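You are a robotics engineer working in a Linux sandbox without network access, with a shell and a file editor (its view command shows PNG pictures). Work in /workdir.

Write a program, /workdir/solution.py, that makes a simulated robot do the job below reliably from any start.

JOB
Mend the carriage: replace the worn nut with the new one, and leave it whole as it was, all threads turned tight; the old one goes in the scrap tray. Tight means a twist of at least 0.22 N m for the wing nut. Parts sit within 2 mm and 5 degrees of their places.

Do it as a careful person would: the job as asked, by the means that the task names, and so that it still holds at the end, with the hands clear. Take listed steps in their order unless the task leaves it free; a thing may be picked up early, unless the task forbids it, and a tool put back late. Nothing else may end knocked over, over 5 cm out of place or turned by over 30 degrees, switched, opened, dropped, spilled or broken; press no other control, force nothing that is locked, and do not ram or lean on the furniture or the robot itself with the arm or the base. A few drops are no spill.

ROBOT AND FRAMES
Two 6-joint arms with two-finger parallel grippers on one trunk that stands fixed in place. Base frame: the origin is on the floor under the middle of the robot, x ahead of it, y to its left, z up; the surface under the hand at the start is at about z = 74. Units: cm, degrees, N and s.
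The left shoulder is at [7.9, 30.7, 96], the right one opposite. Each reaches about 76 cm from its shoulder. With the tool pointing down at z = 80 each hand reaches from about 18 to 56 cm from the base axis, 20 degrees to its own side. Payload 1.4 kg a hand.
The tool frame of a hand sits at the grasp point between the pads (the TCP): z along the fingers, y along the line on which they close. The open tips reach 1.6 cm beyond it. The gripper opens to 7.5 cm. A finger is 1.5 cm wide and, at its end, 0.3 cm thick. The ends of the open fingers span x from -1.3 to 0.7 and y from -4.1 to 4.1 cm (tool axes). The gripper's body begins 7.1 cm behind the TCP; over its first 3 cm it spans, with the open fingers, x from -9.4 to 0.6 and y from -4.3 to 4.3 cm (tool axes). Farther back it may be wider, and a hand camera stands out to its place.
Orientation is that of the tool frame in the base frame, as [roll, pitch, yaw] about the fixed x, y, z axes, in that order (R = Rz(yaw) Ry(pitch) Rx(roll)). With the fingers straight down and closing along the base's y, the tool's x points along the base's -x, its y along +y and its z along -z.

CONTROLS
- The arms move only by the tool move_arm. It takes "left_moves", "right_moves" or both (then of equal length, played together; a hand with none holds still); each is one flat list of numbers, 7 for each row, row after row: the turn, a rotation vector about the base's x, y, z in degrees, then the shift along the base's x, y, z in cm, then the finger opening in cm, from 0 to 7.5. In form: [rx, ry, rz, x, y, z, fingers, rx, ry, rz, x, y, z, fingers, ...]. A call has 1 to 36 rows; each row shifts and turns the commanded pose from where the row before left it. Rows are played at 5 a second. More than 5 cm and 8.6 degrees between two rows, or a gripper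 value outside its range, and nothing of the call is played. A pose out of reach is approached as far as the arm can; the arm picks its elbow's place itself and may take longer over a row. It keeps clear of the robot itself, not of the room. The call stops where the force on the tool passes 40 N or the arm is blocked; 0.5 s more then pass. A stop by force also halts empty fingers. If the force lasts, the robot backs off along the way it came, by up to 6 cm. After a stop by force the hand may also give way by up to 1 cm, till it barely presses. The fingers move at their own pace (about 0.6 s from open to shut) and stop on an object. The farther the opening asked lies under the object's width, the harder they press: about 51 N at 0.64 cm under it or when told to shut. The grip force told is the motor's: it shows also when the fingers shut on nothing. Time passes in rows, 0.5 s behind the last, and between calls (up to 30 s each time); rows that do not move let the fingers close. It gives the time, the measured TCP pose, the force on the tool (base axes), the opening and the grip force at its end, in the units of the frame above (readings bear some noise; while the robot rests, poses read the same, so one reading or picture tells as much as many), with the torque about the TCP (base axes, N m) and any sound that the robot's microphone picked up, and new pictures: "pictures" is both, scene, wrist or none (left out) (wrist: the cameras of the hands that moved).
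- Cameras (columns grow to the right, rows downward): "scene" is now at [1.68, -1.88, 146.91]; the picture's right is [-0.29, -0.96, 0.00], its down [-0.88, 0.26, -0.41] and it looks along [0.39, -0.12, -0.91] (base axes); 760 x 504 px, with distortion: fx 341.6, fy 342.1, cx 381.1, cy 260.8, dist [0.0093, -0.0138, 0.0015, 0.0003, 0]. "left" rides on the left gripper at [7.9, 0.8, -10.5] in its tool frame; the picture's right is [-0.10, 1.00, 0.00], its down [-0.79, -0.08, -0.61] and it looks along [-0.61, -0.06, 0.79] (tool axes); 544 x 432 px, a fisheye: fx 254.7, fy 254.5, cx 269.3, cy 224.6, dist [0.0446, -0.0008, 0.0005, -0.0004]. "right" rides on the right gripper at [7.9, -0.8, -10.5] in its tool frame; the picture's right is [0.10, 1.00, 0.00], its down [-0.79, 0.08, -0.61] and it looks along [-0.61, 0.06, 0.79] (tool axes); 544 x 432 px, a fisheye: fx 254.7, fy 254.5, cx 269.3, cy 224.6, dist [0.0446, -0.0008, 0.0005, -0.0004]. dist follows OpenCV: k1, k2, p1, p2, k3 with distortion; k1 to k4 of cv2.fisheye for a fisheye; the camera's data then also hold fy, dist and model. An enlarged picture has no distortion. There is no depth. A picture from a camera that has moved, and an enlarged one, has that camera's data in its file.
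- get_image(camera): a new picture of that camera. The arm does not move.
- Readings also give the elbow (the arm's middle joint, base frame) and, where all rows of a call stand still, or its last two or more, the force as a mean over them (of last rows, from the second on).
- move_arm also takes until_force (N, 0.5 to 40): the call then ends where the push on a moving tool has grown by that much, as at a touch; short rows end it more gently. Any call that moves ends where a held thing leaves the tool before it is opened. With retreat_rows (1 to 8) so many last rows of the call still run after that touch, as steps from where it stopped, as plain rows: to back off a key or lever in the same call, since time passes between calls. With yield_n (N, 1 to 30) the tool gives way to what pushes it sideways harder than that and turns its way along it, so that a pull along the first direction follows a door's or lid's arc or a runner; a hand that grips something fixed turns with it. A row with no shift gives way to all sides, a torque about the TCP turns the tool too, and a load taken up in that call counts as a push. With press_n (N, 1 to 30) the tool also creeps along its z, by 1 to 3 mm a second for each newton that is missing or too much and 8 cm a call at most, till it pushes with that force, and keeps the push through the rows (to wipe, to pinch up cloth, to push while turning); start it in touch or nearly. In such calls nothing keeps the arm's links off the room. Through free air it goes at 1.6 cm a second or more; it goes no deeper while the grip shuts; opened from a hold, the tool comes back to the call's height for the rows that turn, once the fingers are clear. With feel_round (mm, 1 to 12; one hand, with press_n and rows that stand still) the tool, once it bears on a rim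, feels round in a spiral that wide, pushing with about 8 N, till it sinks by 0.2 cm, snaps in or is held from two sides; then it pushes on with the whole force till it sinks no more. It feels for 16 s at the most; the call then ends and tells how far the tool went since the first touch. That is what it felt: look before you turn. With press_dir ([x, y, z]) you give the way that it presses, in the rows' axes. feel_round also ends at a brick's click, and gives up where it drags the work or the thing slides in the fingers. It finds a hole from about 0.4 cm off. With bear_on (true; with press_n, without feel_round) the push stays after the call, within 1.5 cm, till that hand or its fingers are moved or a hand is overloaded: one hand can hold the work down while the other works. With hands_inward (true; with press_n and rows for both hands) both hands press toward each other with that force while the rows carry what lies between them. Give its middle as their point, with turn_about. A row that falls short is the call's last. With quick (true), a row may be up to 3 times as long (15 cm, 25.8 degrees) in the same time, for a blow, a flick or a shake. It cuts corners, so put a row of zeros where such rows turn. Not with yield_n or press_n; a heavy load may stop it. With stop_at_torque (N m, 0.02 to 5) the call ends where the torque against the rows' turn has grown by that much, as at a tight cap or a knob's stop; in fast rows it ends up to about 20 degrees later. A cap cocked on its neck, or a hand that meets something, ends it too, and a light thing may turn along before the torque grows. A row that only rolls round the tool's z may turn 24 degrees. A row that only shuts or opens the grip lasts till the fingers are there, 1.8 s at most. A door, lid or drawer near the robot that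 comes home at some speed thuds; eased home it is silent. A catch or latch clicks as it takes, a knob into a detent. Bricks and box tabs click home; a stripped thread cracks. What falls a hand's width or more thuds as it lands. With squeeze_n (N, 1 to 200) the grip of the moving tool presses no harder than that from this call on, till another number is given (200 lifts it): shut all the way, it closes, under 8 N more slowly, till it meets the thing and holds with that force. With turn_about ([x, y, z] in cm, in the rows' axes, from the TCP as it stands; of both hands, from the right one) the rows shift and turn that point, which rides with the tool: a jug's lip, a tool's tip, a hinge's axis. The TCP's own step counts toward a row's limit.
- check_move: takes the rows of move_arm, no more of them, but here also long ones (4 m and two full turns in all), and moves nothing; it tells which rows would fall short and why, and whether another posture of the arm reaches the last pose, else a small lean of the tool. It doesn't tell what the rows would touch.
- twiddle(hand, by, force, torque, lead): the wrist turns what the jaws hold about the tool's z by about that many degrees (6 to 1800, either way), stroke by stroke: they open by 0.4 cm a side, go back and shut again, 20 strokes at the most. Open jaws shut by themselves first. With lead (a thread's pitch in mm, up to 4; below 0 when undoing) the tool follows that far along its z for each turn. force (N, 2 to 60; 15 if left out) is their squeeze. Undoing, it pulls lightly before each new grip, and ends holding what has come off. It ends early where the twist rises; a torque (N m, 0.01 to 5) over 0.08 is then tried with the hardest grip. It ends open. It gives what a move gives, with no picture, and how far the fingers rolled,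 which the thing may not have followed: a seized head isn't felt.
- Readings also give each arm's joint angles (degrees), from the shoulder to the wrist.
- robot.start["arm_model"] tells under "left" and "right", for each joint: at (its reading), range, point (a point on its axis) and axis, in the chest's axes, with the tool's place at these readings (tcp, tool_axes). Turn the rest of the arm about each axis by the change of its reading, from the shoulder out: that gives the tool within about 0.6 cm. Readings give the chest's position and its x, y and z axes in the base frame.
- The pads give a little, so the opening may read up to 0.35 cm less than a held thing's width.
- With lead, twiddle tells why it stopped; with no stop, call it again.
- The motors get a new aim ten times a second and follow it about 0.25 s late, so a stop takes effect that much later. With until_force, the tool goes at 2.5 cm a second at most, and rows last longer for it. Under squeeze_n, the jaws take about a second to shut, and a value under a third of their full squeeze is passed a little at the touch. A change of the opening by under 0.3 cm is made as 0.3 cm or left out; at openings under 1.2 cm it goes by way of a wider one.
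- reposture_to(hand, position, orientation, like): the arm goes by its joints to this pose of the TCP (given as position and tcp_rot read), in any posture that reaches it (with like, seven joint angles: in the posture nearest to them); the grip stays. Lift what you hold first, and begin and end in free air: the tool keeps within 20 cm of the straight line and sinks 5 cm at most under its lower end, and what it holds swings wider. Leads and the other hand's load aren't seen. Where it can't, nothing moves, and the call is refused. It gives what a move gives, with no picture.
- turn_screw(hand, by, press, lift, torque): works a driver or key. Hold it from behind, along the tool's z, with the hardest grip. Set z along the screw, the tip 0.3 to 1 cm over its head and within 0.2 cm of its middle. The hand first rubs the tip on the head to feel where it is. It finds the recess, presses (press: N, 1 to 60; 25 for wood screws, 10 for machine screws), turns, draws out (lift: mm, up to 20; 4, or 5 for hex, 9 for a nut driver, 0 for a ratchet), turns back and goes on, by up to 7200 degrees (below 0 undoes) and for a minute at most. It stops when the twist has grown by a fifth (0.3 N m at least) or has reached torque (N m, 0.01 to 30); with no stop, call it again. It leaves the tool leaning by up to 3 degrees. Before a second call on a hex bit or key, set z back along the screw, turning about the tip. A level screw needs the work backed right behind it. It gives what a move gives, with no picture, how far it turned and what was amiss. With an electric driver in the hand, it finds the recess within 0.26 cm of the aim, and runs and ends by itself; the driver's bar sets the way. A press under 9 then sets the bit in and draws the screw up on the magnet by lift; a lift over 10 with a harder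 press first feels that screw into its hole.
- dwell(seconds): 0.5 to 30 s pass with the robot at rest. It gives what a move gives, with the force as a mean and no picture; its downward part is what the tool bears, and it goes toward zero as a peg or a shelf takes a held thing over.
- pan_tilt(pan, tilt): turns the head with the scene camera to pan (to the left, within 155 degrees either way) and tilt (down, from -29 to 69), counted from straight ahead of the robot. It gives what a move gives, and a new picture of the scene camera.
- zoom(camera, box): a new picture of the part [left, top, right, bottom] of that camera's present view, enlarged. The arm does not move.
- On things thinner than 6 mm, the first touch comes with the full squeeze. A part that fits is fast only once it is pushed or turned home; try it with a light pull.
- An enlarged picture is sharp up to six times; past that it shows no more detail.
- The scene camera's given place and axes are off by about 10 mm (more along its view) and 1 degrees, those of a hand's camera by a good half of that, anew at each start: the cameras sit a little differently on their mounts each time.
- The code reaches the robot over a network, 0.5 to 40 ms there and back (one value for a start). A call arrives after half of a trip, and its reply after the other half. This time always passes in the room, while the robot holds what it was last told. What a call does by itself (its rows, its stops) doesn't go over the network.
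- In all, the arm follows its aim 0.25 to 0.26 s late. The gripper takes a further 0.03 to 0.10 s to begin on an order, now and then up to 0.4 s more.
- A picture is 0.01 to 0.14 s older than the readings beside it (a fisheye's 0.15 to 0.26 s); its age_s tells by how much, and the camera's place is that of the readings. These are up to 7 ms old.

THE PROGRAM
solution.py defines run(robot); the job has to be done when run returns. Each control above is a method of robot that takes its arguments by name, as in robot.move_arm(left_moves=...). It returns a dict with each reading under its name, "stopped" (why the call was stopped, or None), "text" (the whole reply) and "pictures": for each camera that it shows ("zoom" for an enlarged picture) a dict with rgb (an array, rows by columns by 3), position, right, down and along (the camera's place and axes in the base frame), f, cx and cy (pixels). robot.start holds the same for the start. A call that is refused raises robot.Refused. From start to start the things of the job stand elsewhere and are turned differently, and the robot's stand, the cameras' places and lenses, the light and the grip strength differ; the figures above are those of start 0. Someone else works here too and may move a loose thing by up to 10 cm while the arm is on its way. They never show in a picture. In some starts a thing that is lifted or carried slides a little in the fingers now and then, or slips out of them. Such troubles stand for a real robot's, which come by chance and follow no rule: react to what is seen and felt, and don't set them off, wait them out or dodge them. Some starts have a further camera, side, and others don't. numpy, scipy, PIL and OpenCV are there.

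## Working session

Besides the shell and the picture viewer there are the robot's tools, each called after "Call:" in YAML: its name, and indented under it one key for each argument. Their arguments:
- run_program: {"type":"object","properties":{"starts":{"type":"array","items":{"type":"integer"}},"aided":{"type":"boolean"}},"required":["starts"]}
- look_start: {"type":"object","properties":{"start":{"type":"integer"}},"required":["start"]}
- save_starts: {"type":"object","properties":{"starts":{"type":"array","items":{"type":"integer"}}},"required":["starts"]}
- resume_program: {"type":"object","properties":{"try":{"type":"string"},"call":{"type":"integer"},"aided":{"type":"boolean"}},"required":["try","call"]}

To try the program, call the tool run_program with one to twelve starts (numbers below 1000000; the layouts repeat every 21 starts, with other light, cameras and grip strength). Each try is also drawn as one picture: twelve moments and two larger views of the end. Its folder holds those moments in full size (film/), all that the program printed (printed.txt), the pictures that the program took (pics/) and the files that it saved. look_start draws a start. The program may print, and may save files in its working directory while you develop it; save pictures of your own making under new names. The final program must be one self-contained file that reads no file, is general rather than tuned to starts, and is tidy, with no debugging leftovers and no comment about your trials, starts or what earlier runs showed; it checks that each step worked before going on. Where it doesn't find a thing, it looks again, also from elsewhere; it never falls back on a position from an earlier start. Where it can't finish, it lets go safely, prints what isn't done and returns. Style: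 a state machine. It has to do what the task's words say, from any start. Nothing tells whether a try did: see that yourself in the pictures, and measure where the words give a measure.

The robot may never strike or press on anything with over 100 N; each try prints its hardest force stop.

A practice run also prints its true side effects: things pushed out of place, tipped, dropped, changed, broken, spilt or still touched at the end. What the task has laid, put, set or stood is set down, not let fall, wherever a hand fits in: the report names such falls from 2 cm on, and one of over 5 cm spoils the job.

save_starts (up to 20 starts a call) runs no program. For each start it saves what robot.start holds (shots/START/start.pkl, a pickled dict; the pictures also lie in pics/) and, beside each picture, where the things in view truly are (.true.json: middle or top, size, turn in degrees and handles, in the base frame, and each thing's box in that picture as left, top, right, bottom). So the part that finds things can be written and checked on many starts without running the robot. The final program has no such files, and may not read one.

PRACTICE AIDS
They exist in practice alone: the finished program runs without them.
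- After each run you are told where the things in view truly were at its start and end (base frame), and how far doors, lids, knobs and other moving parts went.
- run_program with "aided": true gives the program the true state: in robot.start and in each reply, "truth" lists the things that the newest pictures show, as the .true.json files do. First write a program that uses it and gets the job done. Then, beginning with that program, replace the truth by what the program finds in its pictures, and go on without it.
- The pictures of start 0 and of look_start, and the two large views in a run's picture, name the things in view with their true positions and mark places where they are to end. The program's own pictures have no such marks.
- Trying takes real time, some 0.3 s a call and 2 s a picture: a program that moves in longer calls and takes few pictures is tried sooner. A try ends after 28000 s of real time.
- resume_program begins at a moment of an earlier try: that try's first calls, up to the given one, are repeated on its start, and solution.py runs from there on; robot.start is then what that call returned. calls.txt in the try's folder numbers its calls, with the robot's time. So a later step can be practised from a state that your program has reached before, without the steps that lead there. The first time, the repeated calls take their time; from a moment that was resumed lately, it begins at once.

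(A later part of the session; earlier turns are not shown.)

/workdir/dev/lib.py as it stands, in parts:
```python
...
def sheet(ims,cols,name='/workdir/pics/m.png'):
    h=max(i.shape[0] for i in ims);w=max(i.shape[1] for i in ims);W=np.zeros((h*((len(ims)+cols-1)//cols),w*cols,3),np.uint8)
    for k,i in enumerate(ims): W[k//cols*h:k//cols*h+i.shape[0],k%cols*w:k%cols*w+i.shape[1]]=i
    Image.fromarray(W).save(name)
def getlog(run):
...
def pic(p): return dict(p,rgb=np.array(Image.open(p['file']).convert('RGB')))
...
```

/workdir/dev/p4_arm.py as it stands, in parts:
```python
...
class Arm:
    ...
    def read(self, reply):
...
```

Call:
run_program:
  starts: [0,4]
  aided: true

```text
start 0: the program ran to its end; ended at 389 s after 248 calls; force stops 0; side effects: none; picture: runs/017_start0/film.png
truly, at the start (base frame, cm): new nut middle [62.6, -0.2, 76.0], turned -75.0 degrees; keeper plate middle [48.5, -8.0, 78.4], turned -90.0 degrees; wing nut middle [48.5, -1.6, 79.9], turned -90.0 degrees; wing nut middle [48.5, -14.4, 79.9], turned -90.0 degrees; worn nut middle [48.5, -8.0, 79.2], turned -90.0 degrees; scrap tray top [51.0, -44.0, 74.4], turned -93.0 degrees; scrap tray middle [51.0, -44.0, 75.4], turned -93.0 degrees
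truly, at the end (base frame, cm): new nut middle [62.6, -0.2, 76.0], turned -75.0 degrees; keeper plate middle [48.5, -8.0, 78.4], turned -90.0 degrees; wing nut middle [37.4, -1.9, 75.1], turned -45.0 degrees; wing nut middle [48.2, -24.2, 75.1], turned -75.0 degrees; worn nut middle [48.5, -8.0, 79.2], turned -90.0 degrees; scrap tray top [51.0, -44.0, 74.4], turned -93.0 degrees; scrap tray middle [51.0, -44.0, 75.4], turned -93.0 degrees; leaflet middle [85.5, -20.9, 87.3], turned -106.0 degrees
53 tips w 3.71 h 0.252 t 269.3
  [173] r wing nut 103 0.95 [-0.    6.4   5.12] h128.3 t0.5  [([48.5, -1.6, 80.2], -142.0, 0)]
    grip yaw -53 tips w 3.71 h 0.316 t 281.2
  [179] r wing nut 106 0.98 [-0.    6.4   5.17] h128.4 t0.5  [([48.5, -1.6, 80.3], 38.0, 0)]
    grip yaw -52 tips w 3.71 h 0.375 t 293.3
  [185] r wing nut 106 0.98 [-0.    6.4   5.23] h128.2 t0.5  [([48.5, -1.6, 80.4], -142.0, 0)]
    grip yaw -53 tips w 3.74 h 0.432 t 306.2
  [192] r wing nut 105 0.97 [-0.   6.4  5.3] h128.2 t0.5  [([48.5, -1.6, 80.4], 38.0, 0)]
    grip yaw -53 tips w 3.74 h 0.500 t 318.9
  [199] r wing nut 103 0.95 [-0.    6.4   5.36] h128.3 t0.6  [([48.5, -1.6, 80.5], -142.0, 0)]
    grip yaw -53 tips w 3.71 h 0.561 t 330.9
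  [205] r wing nut 106 0.98 [-0.    6.4   5.42] h128.1 t0.5  [([48.5, -1.6, 80.6], 38.0, 0)]
    grip yaw -53 tips w 3.71 h 0.621 t 342.9
  [211] r wing nut 105 0.97 [-0.    6.39  5.49] h128.3 t0.6  [([48.5, -1.6, 80.6], -142.0, 0)]
    grip yaw -53 tips w 3.71 h 0.686 t 354.9
  [217] r wing nut 64 0.78 [-0.32  6.85  7.07] h-54.7 t8.3 held, slid [ 1.9   7.78 -3.05 -0.58  0.07  0.62] [([48.5, -1.4, 82.5], 38.0, 1)]
  [220] r wing nut 83 0.95 [0.07 6.48 7.92] h-52.2 t1.0 held, slid [-2.17 -7.22  2.59  0.33  0.02  0.3 ] [([48.5, -1.4, 83.0], 38.0, 1)]
  [223] r wing nut 72 0.83 [-11.03   6.07   1.7 ] h-133.1 t0.7 held, slid [-0.35 -0.15  1.19 -0.04 -0.01 -0.04] [([37.4, -2.0, 76.8], -44.0, 2)]
  [234] r wing nut 95 0.90 [-11.11   6.16   0.02] h-134.9 t0.5  [([37.4, -1.9, 75.1], -45.0, 0)]
STATE take_off_plate call 234 t 376.5 cpu 16
  [237] r keeper plate 131 0.98 [-0.02  0.05  3.95] h0.0 t0.4  [([48.5, -8.0, 78.4], -90.0, 0)]
  [240] r keeper plate 122 0.97 [-0.02  0.05  3.97] h0.0 t0.3  [([48.5, -8.0, 78.4], -90.0, 0)]
Traceback (most recent call last):
  File "solution.py", line 1363, in run
    try: _run(r)
         ~~~~^^^
  File "solution.py", line 1292, in run
    state = getattr(job, state)()
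  File "solution.py", line 1280, in take_off_plate
    self.park(bench.plate, bench.plate.pose[:3, 3])
    ~~~~~~~~~^^^^^^^^^^^^^^^^^^^^^^^^^^^^^^^^^^^^^^
  File "solution.py", line 1134, in park
    self.pick(thing, plan)
    ~~~~~~~~~^^^^^^^^^^^^^
  File "solution.py", line 1062, in pick
    self.close_on(arm, thing, thing.shape.grip_width)
    ~~~~~~~~~~~~~^^^^^^^^^^^^^^^^^^^^^^^^^^^^^^^^^^^^
  File "solution.py", line 1033, in close_on
    raise Setback(f'the grip on the {thing.name} missed')
<run_path>.Setback: the grip on the keeper plate missed

start 4: the program ran to its end; ended at 391 s after 235 calls; force stops 0; side effects: none; picture: runs/017_start4/film.png
truly, at the start (base frame, cm): new nut middle [34.4, 23.9, 76.0], turned -9.0 degrees; keeper plate middle [48.5, 12.0, 78.4], turned -90.0 degrees; wing nut middle [48.5, 18.4, 79.9], turned -90.0 degrees; wing nut middle [48.5, 5.6, 79.9], turned -90.0 degrees; worn nut middle [48.5, 12.0, 79.2], turned -90.0 degrees; scrap tray top [51.0, -24.0, 74.4], turned -93.0 degrees; scrap tray middle [51.0, -24.0, 75.4], turned -93.0 degrees
truly, at the end (base frame, cm): new nut middle [34.4, 23.9, 76.0], turned -9.0 degrees; keeper plate middle [48.5, 12.0, 78.4], turned -90.0 degrees; wing nut middle [48.5, 28.5, 75.1], turned -86.0 degrees; wing nut middle [45.0, -4.5, 75.1], turned -125.0 degrees; worn nut middle [48.5, 12.0, 79.2], turned -90.0 degrees; scrap tray top [51.0, -24.0, 74.4], turned -93.0 degrees; leaflet middle [70.8, 26.0, 87.3], turned -89.0 degrees; scrap tray middle [51.0, -24.0, 75.4], turned -93.0 degrees
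4.0, 0)]
    grip yaw -106 tips w 3.72 h 0.255 t 274.3
  [168] l wing nut 95 0.94 [0.   6.4  5.12] h76.2 t0.6  [([48.5, 18.4, 80.2], 166.0, 0)]
    grip yaw -106 tips w 3.72 h 0.316 t 286.8
  [174] l wing nut 95 0.93 [0.   6.41 5.19] h76.3 t0.6  [([48.5, 18.4, 80.3], -14.0, 0)]
    grip yaw -106 tips w 3.72 h 0.387 t 299.3
  [180] l wing nut 98 0.97 [0.   6.4  5.25] h76.7 t0.6  [([48.5, 18.4, 80.3], 167.0, 0)]
    grip yaw -105 tips w 3.72 h 0.447 t 311.6
  [186] l wing nut 99 0.97 [-0.    6.4   5.31] h76.7 t0.5  [([48.5, 18.4, 80.4], -14.0, 0)]
    grip yaw -105 tips w 3.72 h 0.507 t 323.8
  [192] l wing nut 97 0.96 [0.   6.4  5.37] h76.1 t0.6  [([48.5, 18.4, 80.5], 166.0, 0)]
    grip yaw -106 tips w 3.72 h 0.570 t 335.9
  [198] l wing nut 96 0.96 [0.   6.4  5.43] h76.4 t0.7  [([48.5, 18.4, 80.5], -14.0, 0)]
    grip yaw -106 tips w 3.72 h 0.632 t 348.1
  [204] l wing nut 98 0.97 [0.  6.4 5.5] h76.0 t0.5  [([48.5, 18.4, 80.6], 166.0, 0)]
    grip yaw -106 tips w 3.72 h 0.705 t 360.4
  [210] l wing nut 66 0.79 [-0.13  6.63  6.25] h-99.9 t8.4 held, slid [-3.25  7.11  3.05 -0.2  -0.1   0.17] [([48.4, 18.3, 81.7], -13.0, 1)]
  [213] l wing nut 64 0.76 [-0.18  6.64  6.98] h-100.0 t7.6 held, slid [ 0.24 -0.81 -0.09  0.03  0.    0.03] [([48.3, 18.3, 82.4], -13.0, 1)]
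  [216] l wing nut 73 0.89 [-0.39 16.28  2.03] h-177.7 t6.3 held, slid [ 1.87 -6.04 -2.37  0.26 -0.01  0.22] [([48.2, 28.3, 77.1], -88.0, 8)]
  [226] l wing nut 92 0.93 [ 0.07 16.53  0.  ] h-176.2 t0.3  [([48.5, 28.5, 75.1], -86.0, 0)]
STATE take_off_plate call 226 t 381.6 cpu 17
  [229] l keeper plate 130 0.98 [-0.02 -0.05  3.96] h-0.0 t0.2  [([48.5, 12.0, 78.4], -90.0, 0)]
  [232] l keeper plate 122 0.95 [-0.03 -0.05  3.99] h-0.1 t0.2  [([48.5, 12.0, 78.4], -90.0, 0)]
Traceback (most recent call last):
  File "solution.py", line 1363, in run
    try: _run(r)
         ~~~~^^^
  File "solution.py", line 1292, in run
    state = getattr(job, state)()
  File "solution.py", line 1280, in take_off_plate
    self.park(bench.plate, bench.plate.pose[:3, 3])
    ~~~~~~~~~^^^^^^^^^^^^^^^^^^^^^^^^^^^^^^^^^^^^^^
  File "solution.py", line 1134, in park
    self.pick(thing, plan)
    ~~~~~~~~~^^^^^^^^^^^^^
  File "solution.py", line 1062, in pick
    self.close_on(arm, thing, thing.shape.grip_width)
    ~~~~~~~~~~~~~^^^^^^^^^^^^^^^^^^^^^^^^^^^^^^^^^^^^
  File "solution.py", line 1033, in close_on
    raise Setback(f'the grip on the {thing.name} missed')
<run_path>.Setback: the grip on the keeper plate missed
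```

View /workdir/runs/017_start0/film.png

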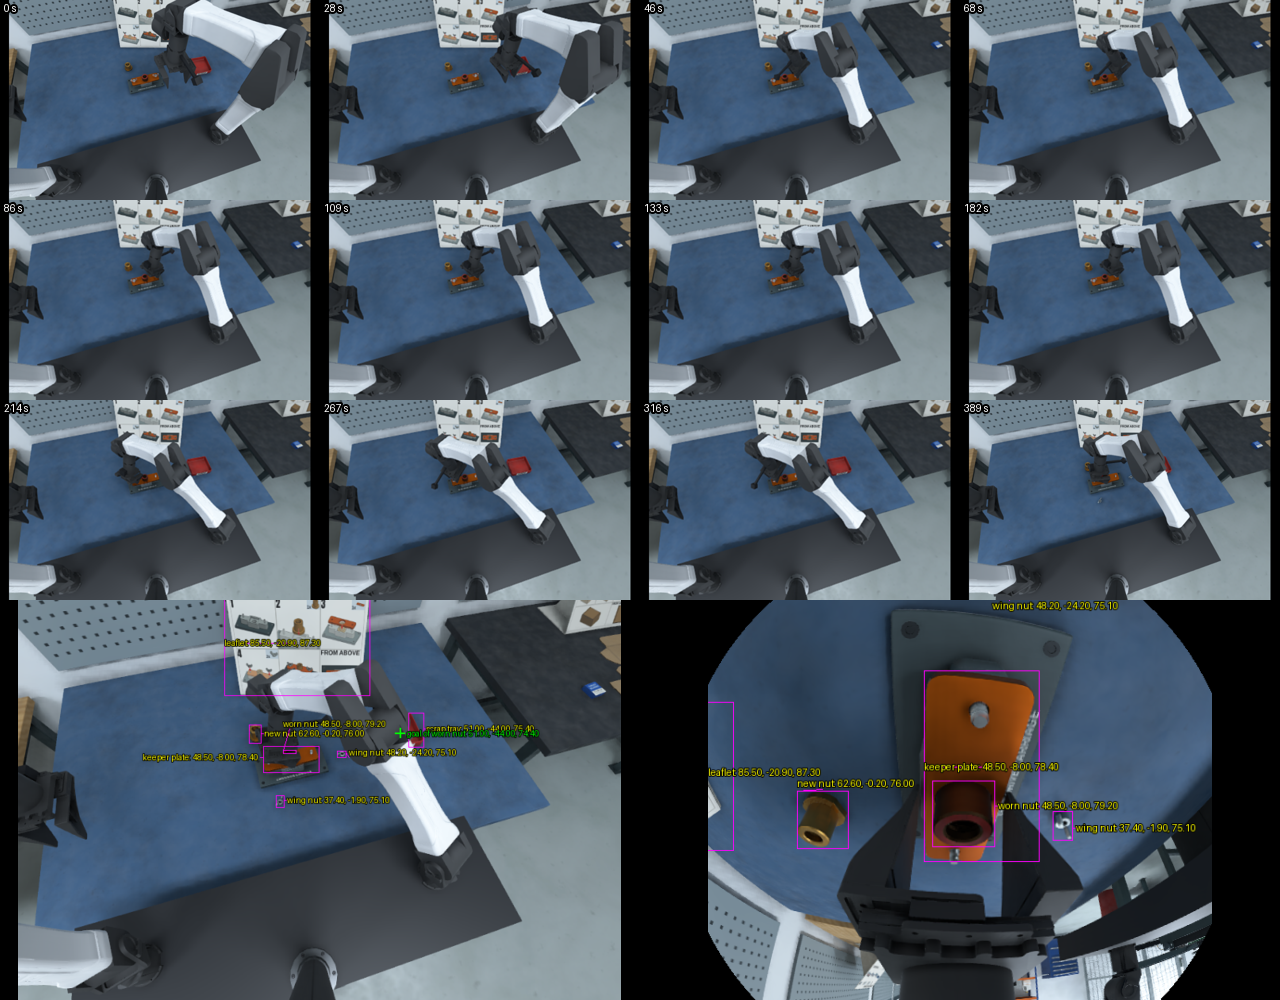

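```bash
cd /workdir/dev && cat > t1.py <<'E'
exec(open('lib.py').read())
import sys
for run in ('017_start0','017_start4'):
    log=getlog(run)
    for i,(n,kw,r) in list(enumerate(log))[-14:]:
        s='right' if 'right_moves' in kw else 'left'
        if n=='move_arm': print(i,len(kw[s+'_moves'])//7,np.array(kw[s+'_moves'][:7]),r[s+'_position'],r[s+'_tcp_rot'],r[s+'_grip_width'],r[s+'_gripper_force'],r[s+'_wrist_force'])
        else: print(i,n)
ims=[]
for run in ('017_start0','017_start4'):
    log=getlog(run)
    ims+=[pic(r['pictures']['zoom'])['rgb'] for n,kw,r in log if n=='zoom'][-3:]
sheet(ims,3)
E
python3 t1.py; head -c 3000 ../runs/017_start0/printed.txt; grep -c . ../runs/017_start0/printed.txt
```

```text
235 12 [-0.51  0.09 -0.04 -0.05 -0.    2.55  6.6 ] [48.22, -7.63, 84.4] [-177.7, 12.1, -93.0] 6.61 0.1 [-0.2, 0.0, 0.2]
236 zoom
237 zoom
238 6 [ 0.16 -0.32 -0.02 -0.02  0.16  0.14  6.6 ] [48.28, -7.78, 81.27] [-177.5, 12.2, -93.0] 6.61 0.1 [-3.5, -2.1, 1.2]
239 zoom
240 zoom
241 1 [-0.22  0.37 -0.06  0.02 -0.11 -1.    6.6 ] [48.25, -7.85, 80.16] [-178.1, 11.8, -93.1] 6.61 0.1 [-0.2, -0.7, 0.5]
242 1 [-0.    0.   -0.07  0.04 -0.05 -0.27  6.6 ] [48.32, -7.87, 80.06] [-177.9, 11.9, -93.1] 6.61 0.0 [3.9, 3.4, 1.1]
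243 1 [-0.06  0.12 -0.05 -0.01 -0.04 -0.17  6.6 ] [48.28, -7.93, 79.67] [-178.4, 11.6, -93.2] 6.61 0.1 [-5.5, -1.4, 0.6]
244 1 [ 0.1  -0.18 -0.05  0.01  0.    0.22  6.6 ] [48.26, -7.96, 79.71] [-178.4, 11.6, -93.4] 6.61 0.1 [1.5, 0.7, -0.2]
245 1 [ 0.1  -0.18  0.07  0.03  0.03  0.18  6.6 ] [48.19, -8.0, 79.74] [-178.1, 11.8, -93.3] 6.61 0.1 [4.5, 2.6, -0.8]
246 1 [-0.    0.    0.05  0.07  0.05  0.15  6.6 ] [48.17, -7.98, 79.77] [-178.2, 11.7, -93.3] 6.61 0.0 [-0.3, 0.1, -0.5]
247 1 [0. 0. 0. 0. 0. 0. 0.] [48.3, -7.95, 79.92] [-178.1, 11.7, -93.2] 5.77 51.1 [-0.3, -0.3, -0.4]
248 1 [0. 0. 0. 0. 0. 0. 0.] [48.3, -7.95, 79.92] [-178.1, 11.7, -93.2] 5.77 50.8 [0.6, 0.1, -0.3]
222 1 [-0.07  0.08  0.04 -0.05  0.02 -0.15  0.  ] [48.22, 28.54, 75.63] [-179.3, 16.0, -177.2] 3.7 53.4 [0.5, 0.8, 3.0]
223 1 [0.  0.  0.  0.  0.  0.  5.4] [48.3, 28.39, 75.6] [-178.4, 16.5, -177.0] 5.38 0.2 [-0.6, -1.0, 2.4]
224 5 [0.   0.   0.   0.   0.   0.88 5.4 ] [47.89, 28.42, 78.28] [-178.9, 15.4, -177.1] 5.4 0.1 [0.3, 1.0, -0.8]
225 zoom
226 zoom
227 18 [-0.12  0.4   0.09 -0.1  -0.07  2.18  6.6 ] [48.92, 12.37, 83.39] [-179.2, 12.5, 88.9] 6.61 0.0 [0.2, -0.5, 0.1]
228 zoom
229 zoom
230 5 [-0.13 -0.21  0.31  0.05  0.   -0.5   6.6 ] [48.82, 12.29, 80.44] [-179.1, 12.5, 88.6] 6.61 0.0 [-0.4, 0.2, 0.1]
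231 zoom
232 zoom
233 1 [ 0.05  0.23 -0.19 -0.15 -0.09 -0.85  6.6 ] [48.64, 12.13, 79.57] [-179.0, 12.5, 88.4] 6.61 0.0 [0.7, 0.4, 0.8]
234 1 [0. 0. 0. 0. 0. 0. 0.] [48.63, 12.16, 79.56] [-178.9, 12.6, 88.5] 5.77 55.3 [-2.3, 2.2, -0.2]
235 1 [0. 0. 0. 0. 0. 0. 0.] [48.63, 12.16, 79.56] [-178.9, 12.6, 88.5] 5.77 55.0 [-3.2, 2.0, -1.8]
STATE survey call 0 t 0.0 cpu 0
  [5] l carriage 172 0.90 [47.45 -6.17 71.42] h-0.9 t2.6  []
  [6] l new nut 109 0.99 [13.73  8.17  0.04] h15.2 t2.1  [([62.6, -0.2, 76.0], -75.0, 0)]
  [7] l scrap tray 90 0.89 [  2.7  -36.31  -0.31] h-3.7 t2.3  [([51.0, -44.0, 75.4], -93.0, 0)]
  [15] l carriage 18 1.00 off [-0.36  0.05  0.19 -0.04 -0.85  0.06]
  [16] l carriage 19 1.00 off [ -0.66   0.64 -10.21   3.63  -6.1   -3.09]
  [17] l carriage 51 0.36 off [  1.89  -0.61  -2.6   -1.51 -36.45  -3.44]
  [18] carriage: nothing
  [23] r carriage 154 0.93 off [ 0.56 -2.21 -2.97  2.27 -1.86  0.66]
  [27] r carriage 183 0.99 off [ 0.26  0.38 -0.03  0.77 -0.09 -0.07]
  [31] r carriage 77 1.00 off [-0.26  0.37  0.21 -0.32  0.02 -0.03]
STATE take_off_wing_nuts call 31 t 27.9 cpu 6
WINDOW right 18 -67.5 112.5
  [33] r carriage 145 0.88 off [ 0.37 -0.32  0.1  -0.03  0.21  0.18]
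  [34] r wing nut 98 0.95 [-0.   -6.39  4.77] h0.1 t0.2  [([48.5, -14.4, 79.9], -90.0, 0)]
  [37] r wing nut 105 0.98 [-0.   -6.39  4.77] h0.1 t0.7  [([48.5, -14.4, 79.9], -90.0, 0)]
    grip yaw -1 tips w 3.67 h -0.025 t 36.2
  [42] r wing nut 103 0.95 [-0.01 -6.4   4.81] h112.9 t0.4  [([48.5, -14.4, 79.9], 23.0, 0)]
    grip yaw -68 tips w 3.67 h 0.011 t 45.7
  [47] r wing nut 102 0.95 [-0.   -6.4   4.87] h112.4 t0.4  [([48.5, -14.4, 80.0], -158.0, 0)]
    grip yaw -68 tips w 3.67 h 0.072 t 57.0
  [52] r wing nut 101 0.94 [-0.   -6.4   4.93] h111.8 t0.4  [([48.5, -14.4, 80.0], 22.0, 0)]
    grip yaw -69 tips w 3.67 h 0.134 t 69.1
  [58] r wing nut 105 0.97 [-0.  -6.4  5. ] h112.9 t0.5  [([48.5, -14.4, 80.1], -157.0, 0)]
    grip yaw -68 tips w 3.71 h 0.197 t 80.4
  [63] r wing nut 103 0.95 [-0.01 -6.4   5.06] h113.0 t0.5  [([48.5, -14.4, 80.2], 23.0, 0)]
    grip yaw -68 tips w 3.71 h 0.261 t 91.4
  [68] r wing nut 98 0.91 [-0.   -6.4   5.12] h112.8 t0.5  [([48.5, -14.4, 80.2], -157.0, 0)]
    grip yaw -68 tips w 3.71 h 0.324 t 103.4
  [74] r wing nut 106 0.98 [-0.   -6.4   5.18] h113.1 t0.4  [([48.5, -14.4, 80.3], 23.0, 0)]
    grip yaw -68 tips w 3.71 h 0.384 t 115.4
  [80] r wing nut 103 0.95 [-0.   -6.4   5.25] h113.2 t0.5  [([48.5, -14.4, 80.4], -157.0, 0)]
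    grip yaw -68 tips w 3.71 h 0.449 t 127.4
  [86] r wing nut 104 0.96 [-0.   -6.4   5.31] h113.1 t0.5  [([48.5, -14.4, 80.4], 23.0, 0)]
    grip yaw -68 tips w 3.71 h 0.510 t 139.5
  [92] r wing nut 105 0.97 [-0.   -6.4   5.37] h112.8 t0.4  [([48.5, -14.4, 80.5], -157.0, 0)]
    grip yaw -68 tips w 3.74 h 0.573 t 151.5
  [98] r wing nut 101 0.94 [-0.   -6.4   5.44] h112.5 t0.4  [([48.5, -14.4, 80.5], 22.0, 0)]
    grip yaw -68 tips w 3.71 h 0.636 t 163.5
  [104] r wing nut 104 0.96 [-0.  -6.4  5.5] h112.8 t0.4  [([48.5, -14.4, 80.6], -157.0, 0)]
    grip yaw -68 tips w 3.74 h 0.698 t 176.2
  [111] r wing nut 81 0.94 [-0.22 -5.95  7.03] h-67.0 t2.6 held, slid [-0.92  1.58 -0.4  -0.44 -0.09  0.89] [([48.3, -13.9, 82.1], 23.0, 2)]
  [114] r wing nut 82 0.95 [-0.18 -5.95  7.45] h-67.0 t2.5 held, slid [-0.02  0.12 -0.02 -0.   -0.   -0.  99
```

View /workdir/pics/m.png

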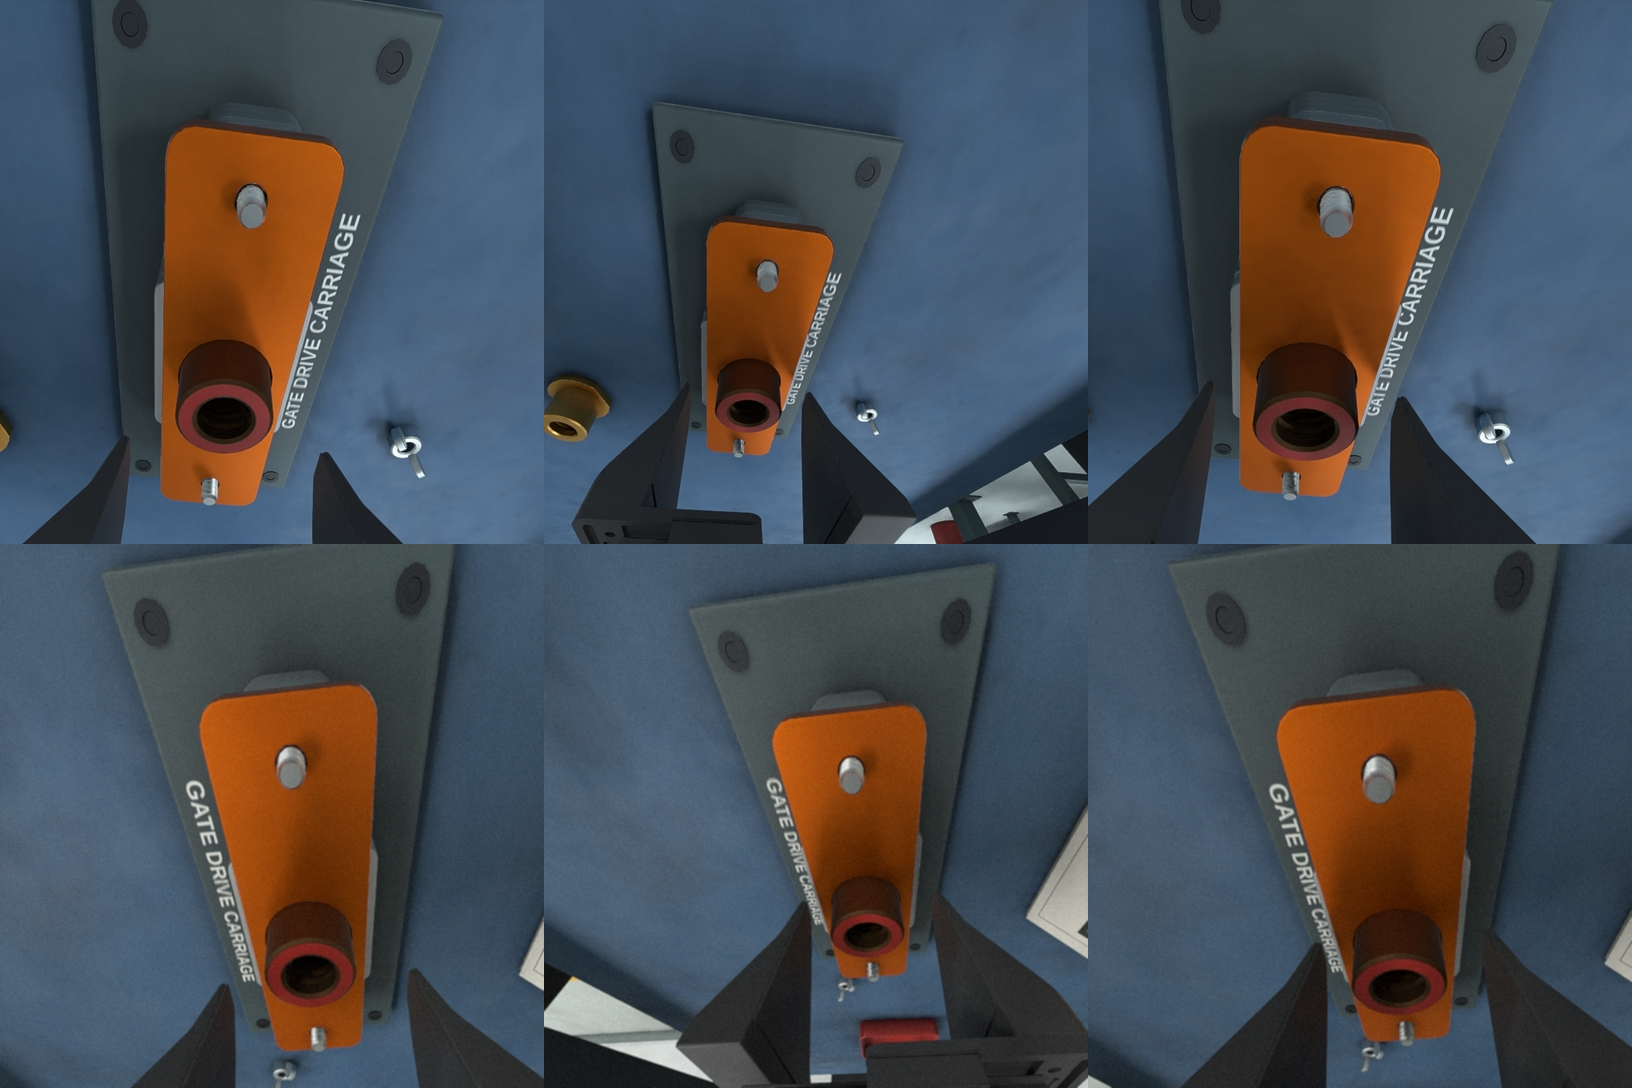

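```bash
cd /workdir/runs/017_start0; ls film; cd /workdir; ls pics | head -50
```

```text
00_0s.png
01_28s.png
02_46s.png
03_68s.png
04_86s.png
05_109s.png
06_133s.png
07_182s.png
08_214s.png
09_267s.png
10_316s.png
11_389s.png
all_right.png
all_scene.png
card.png
m.png
```

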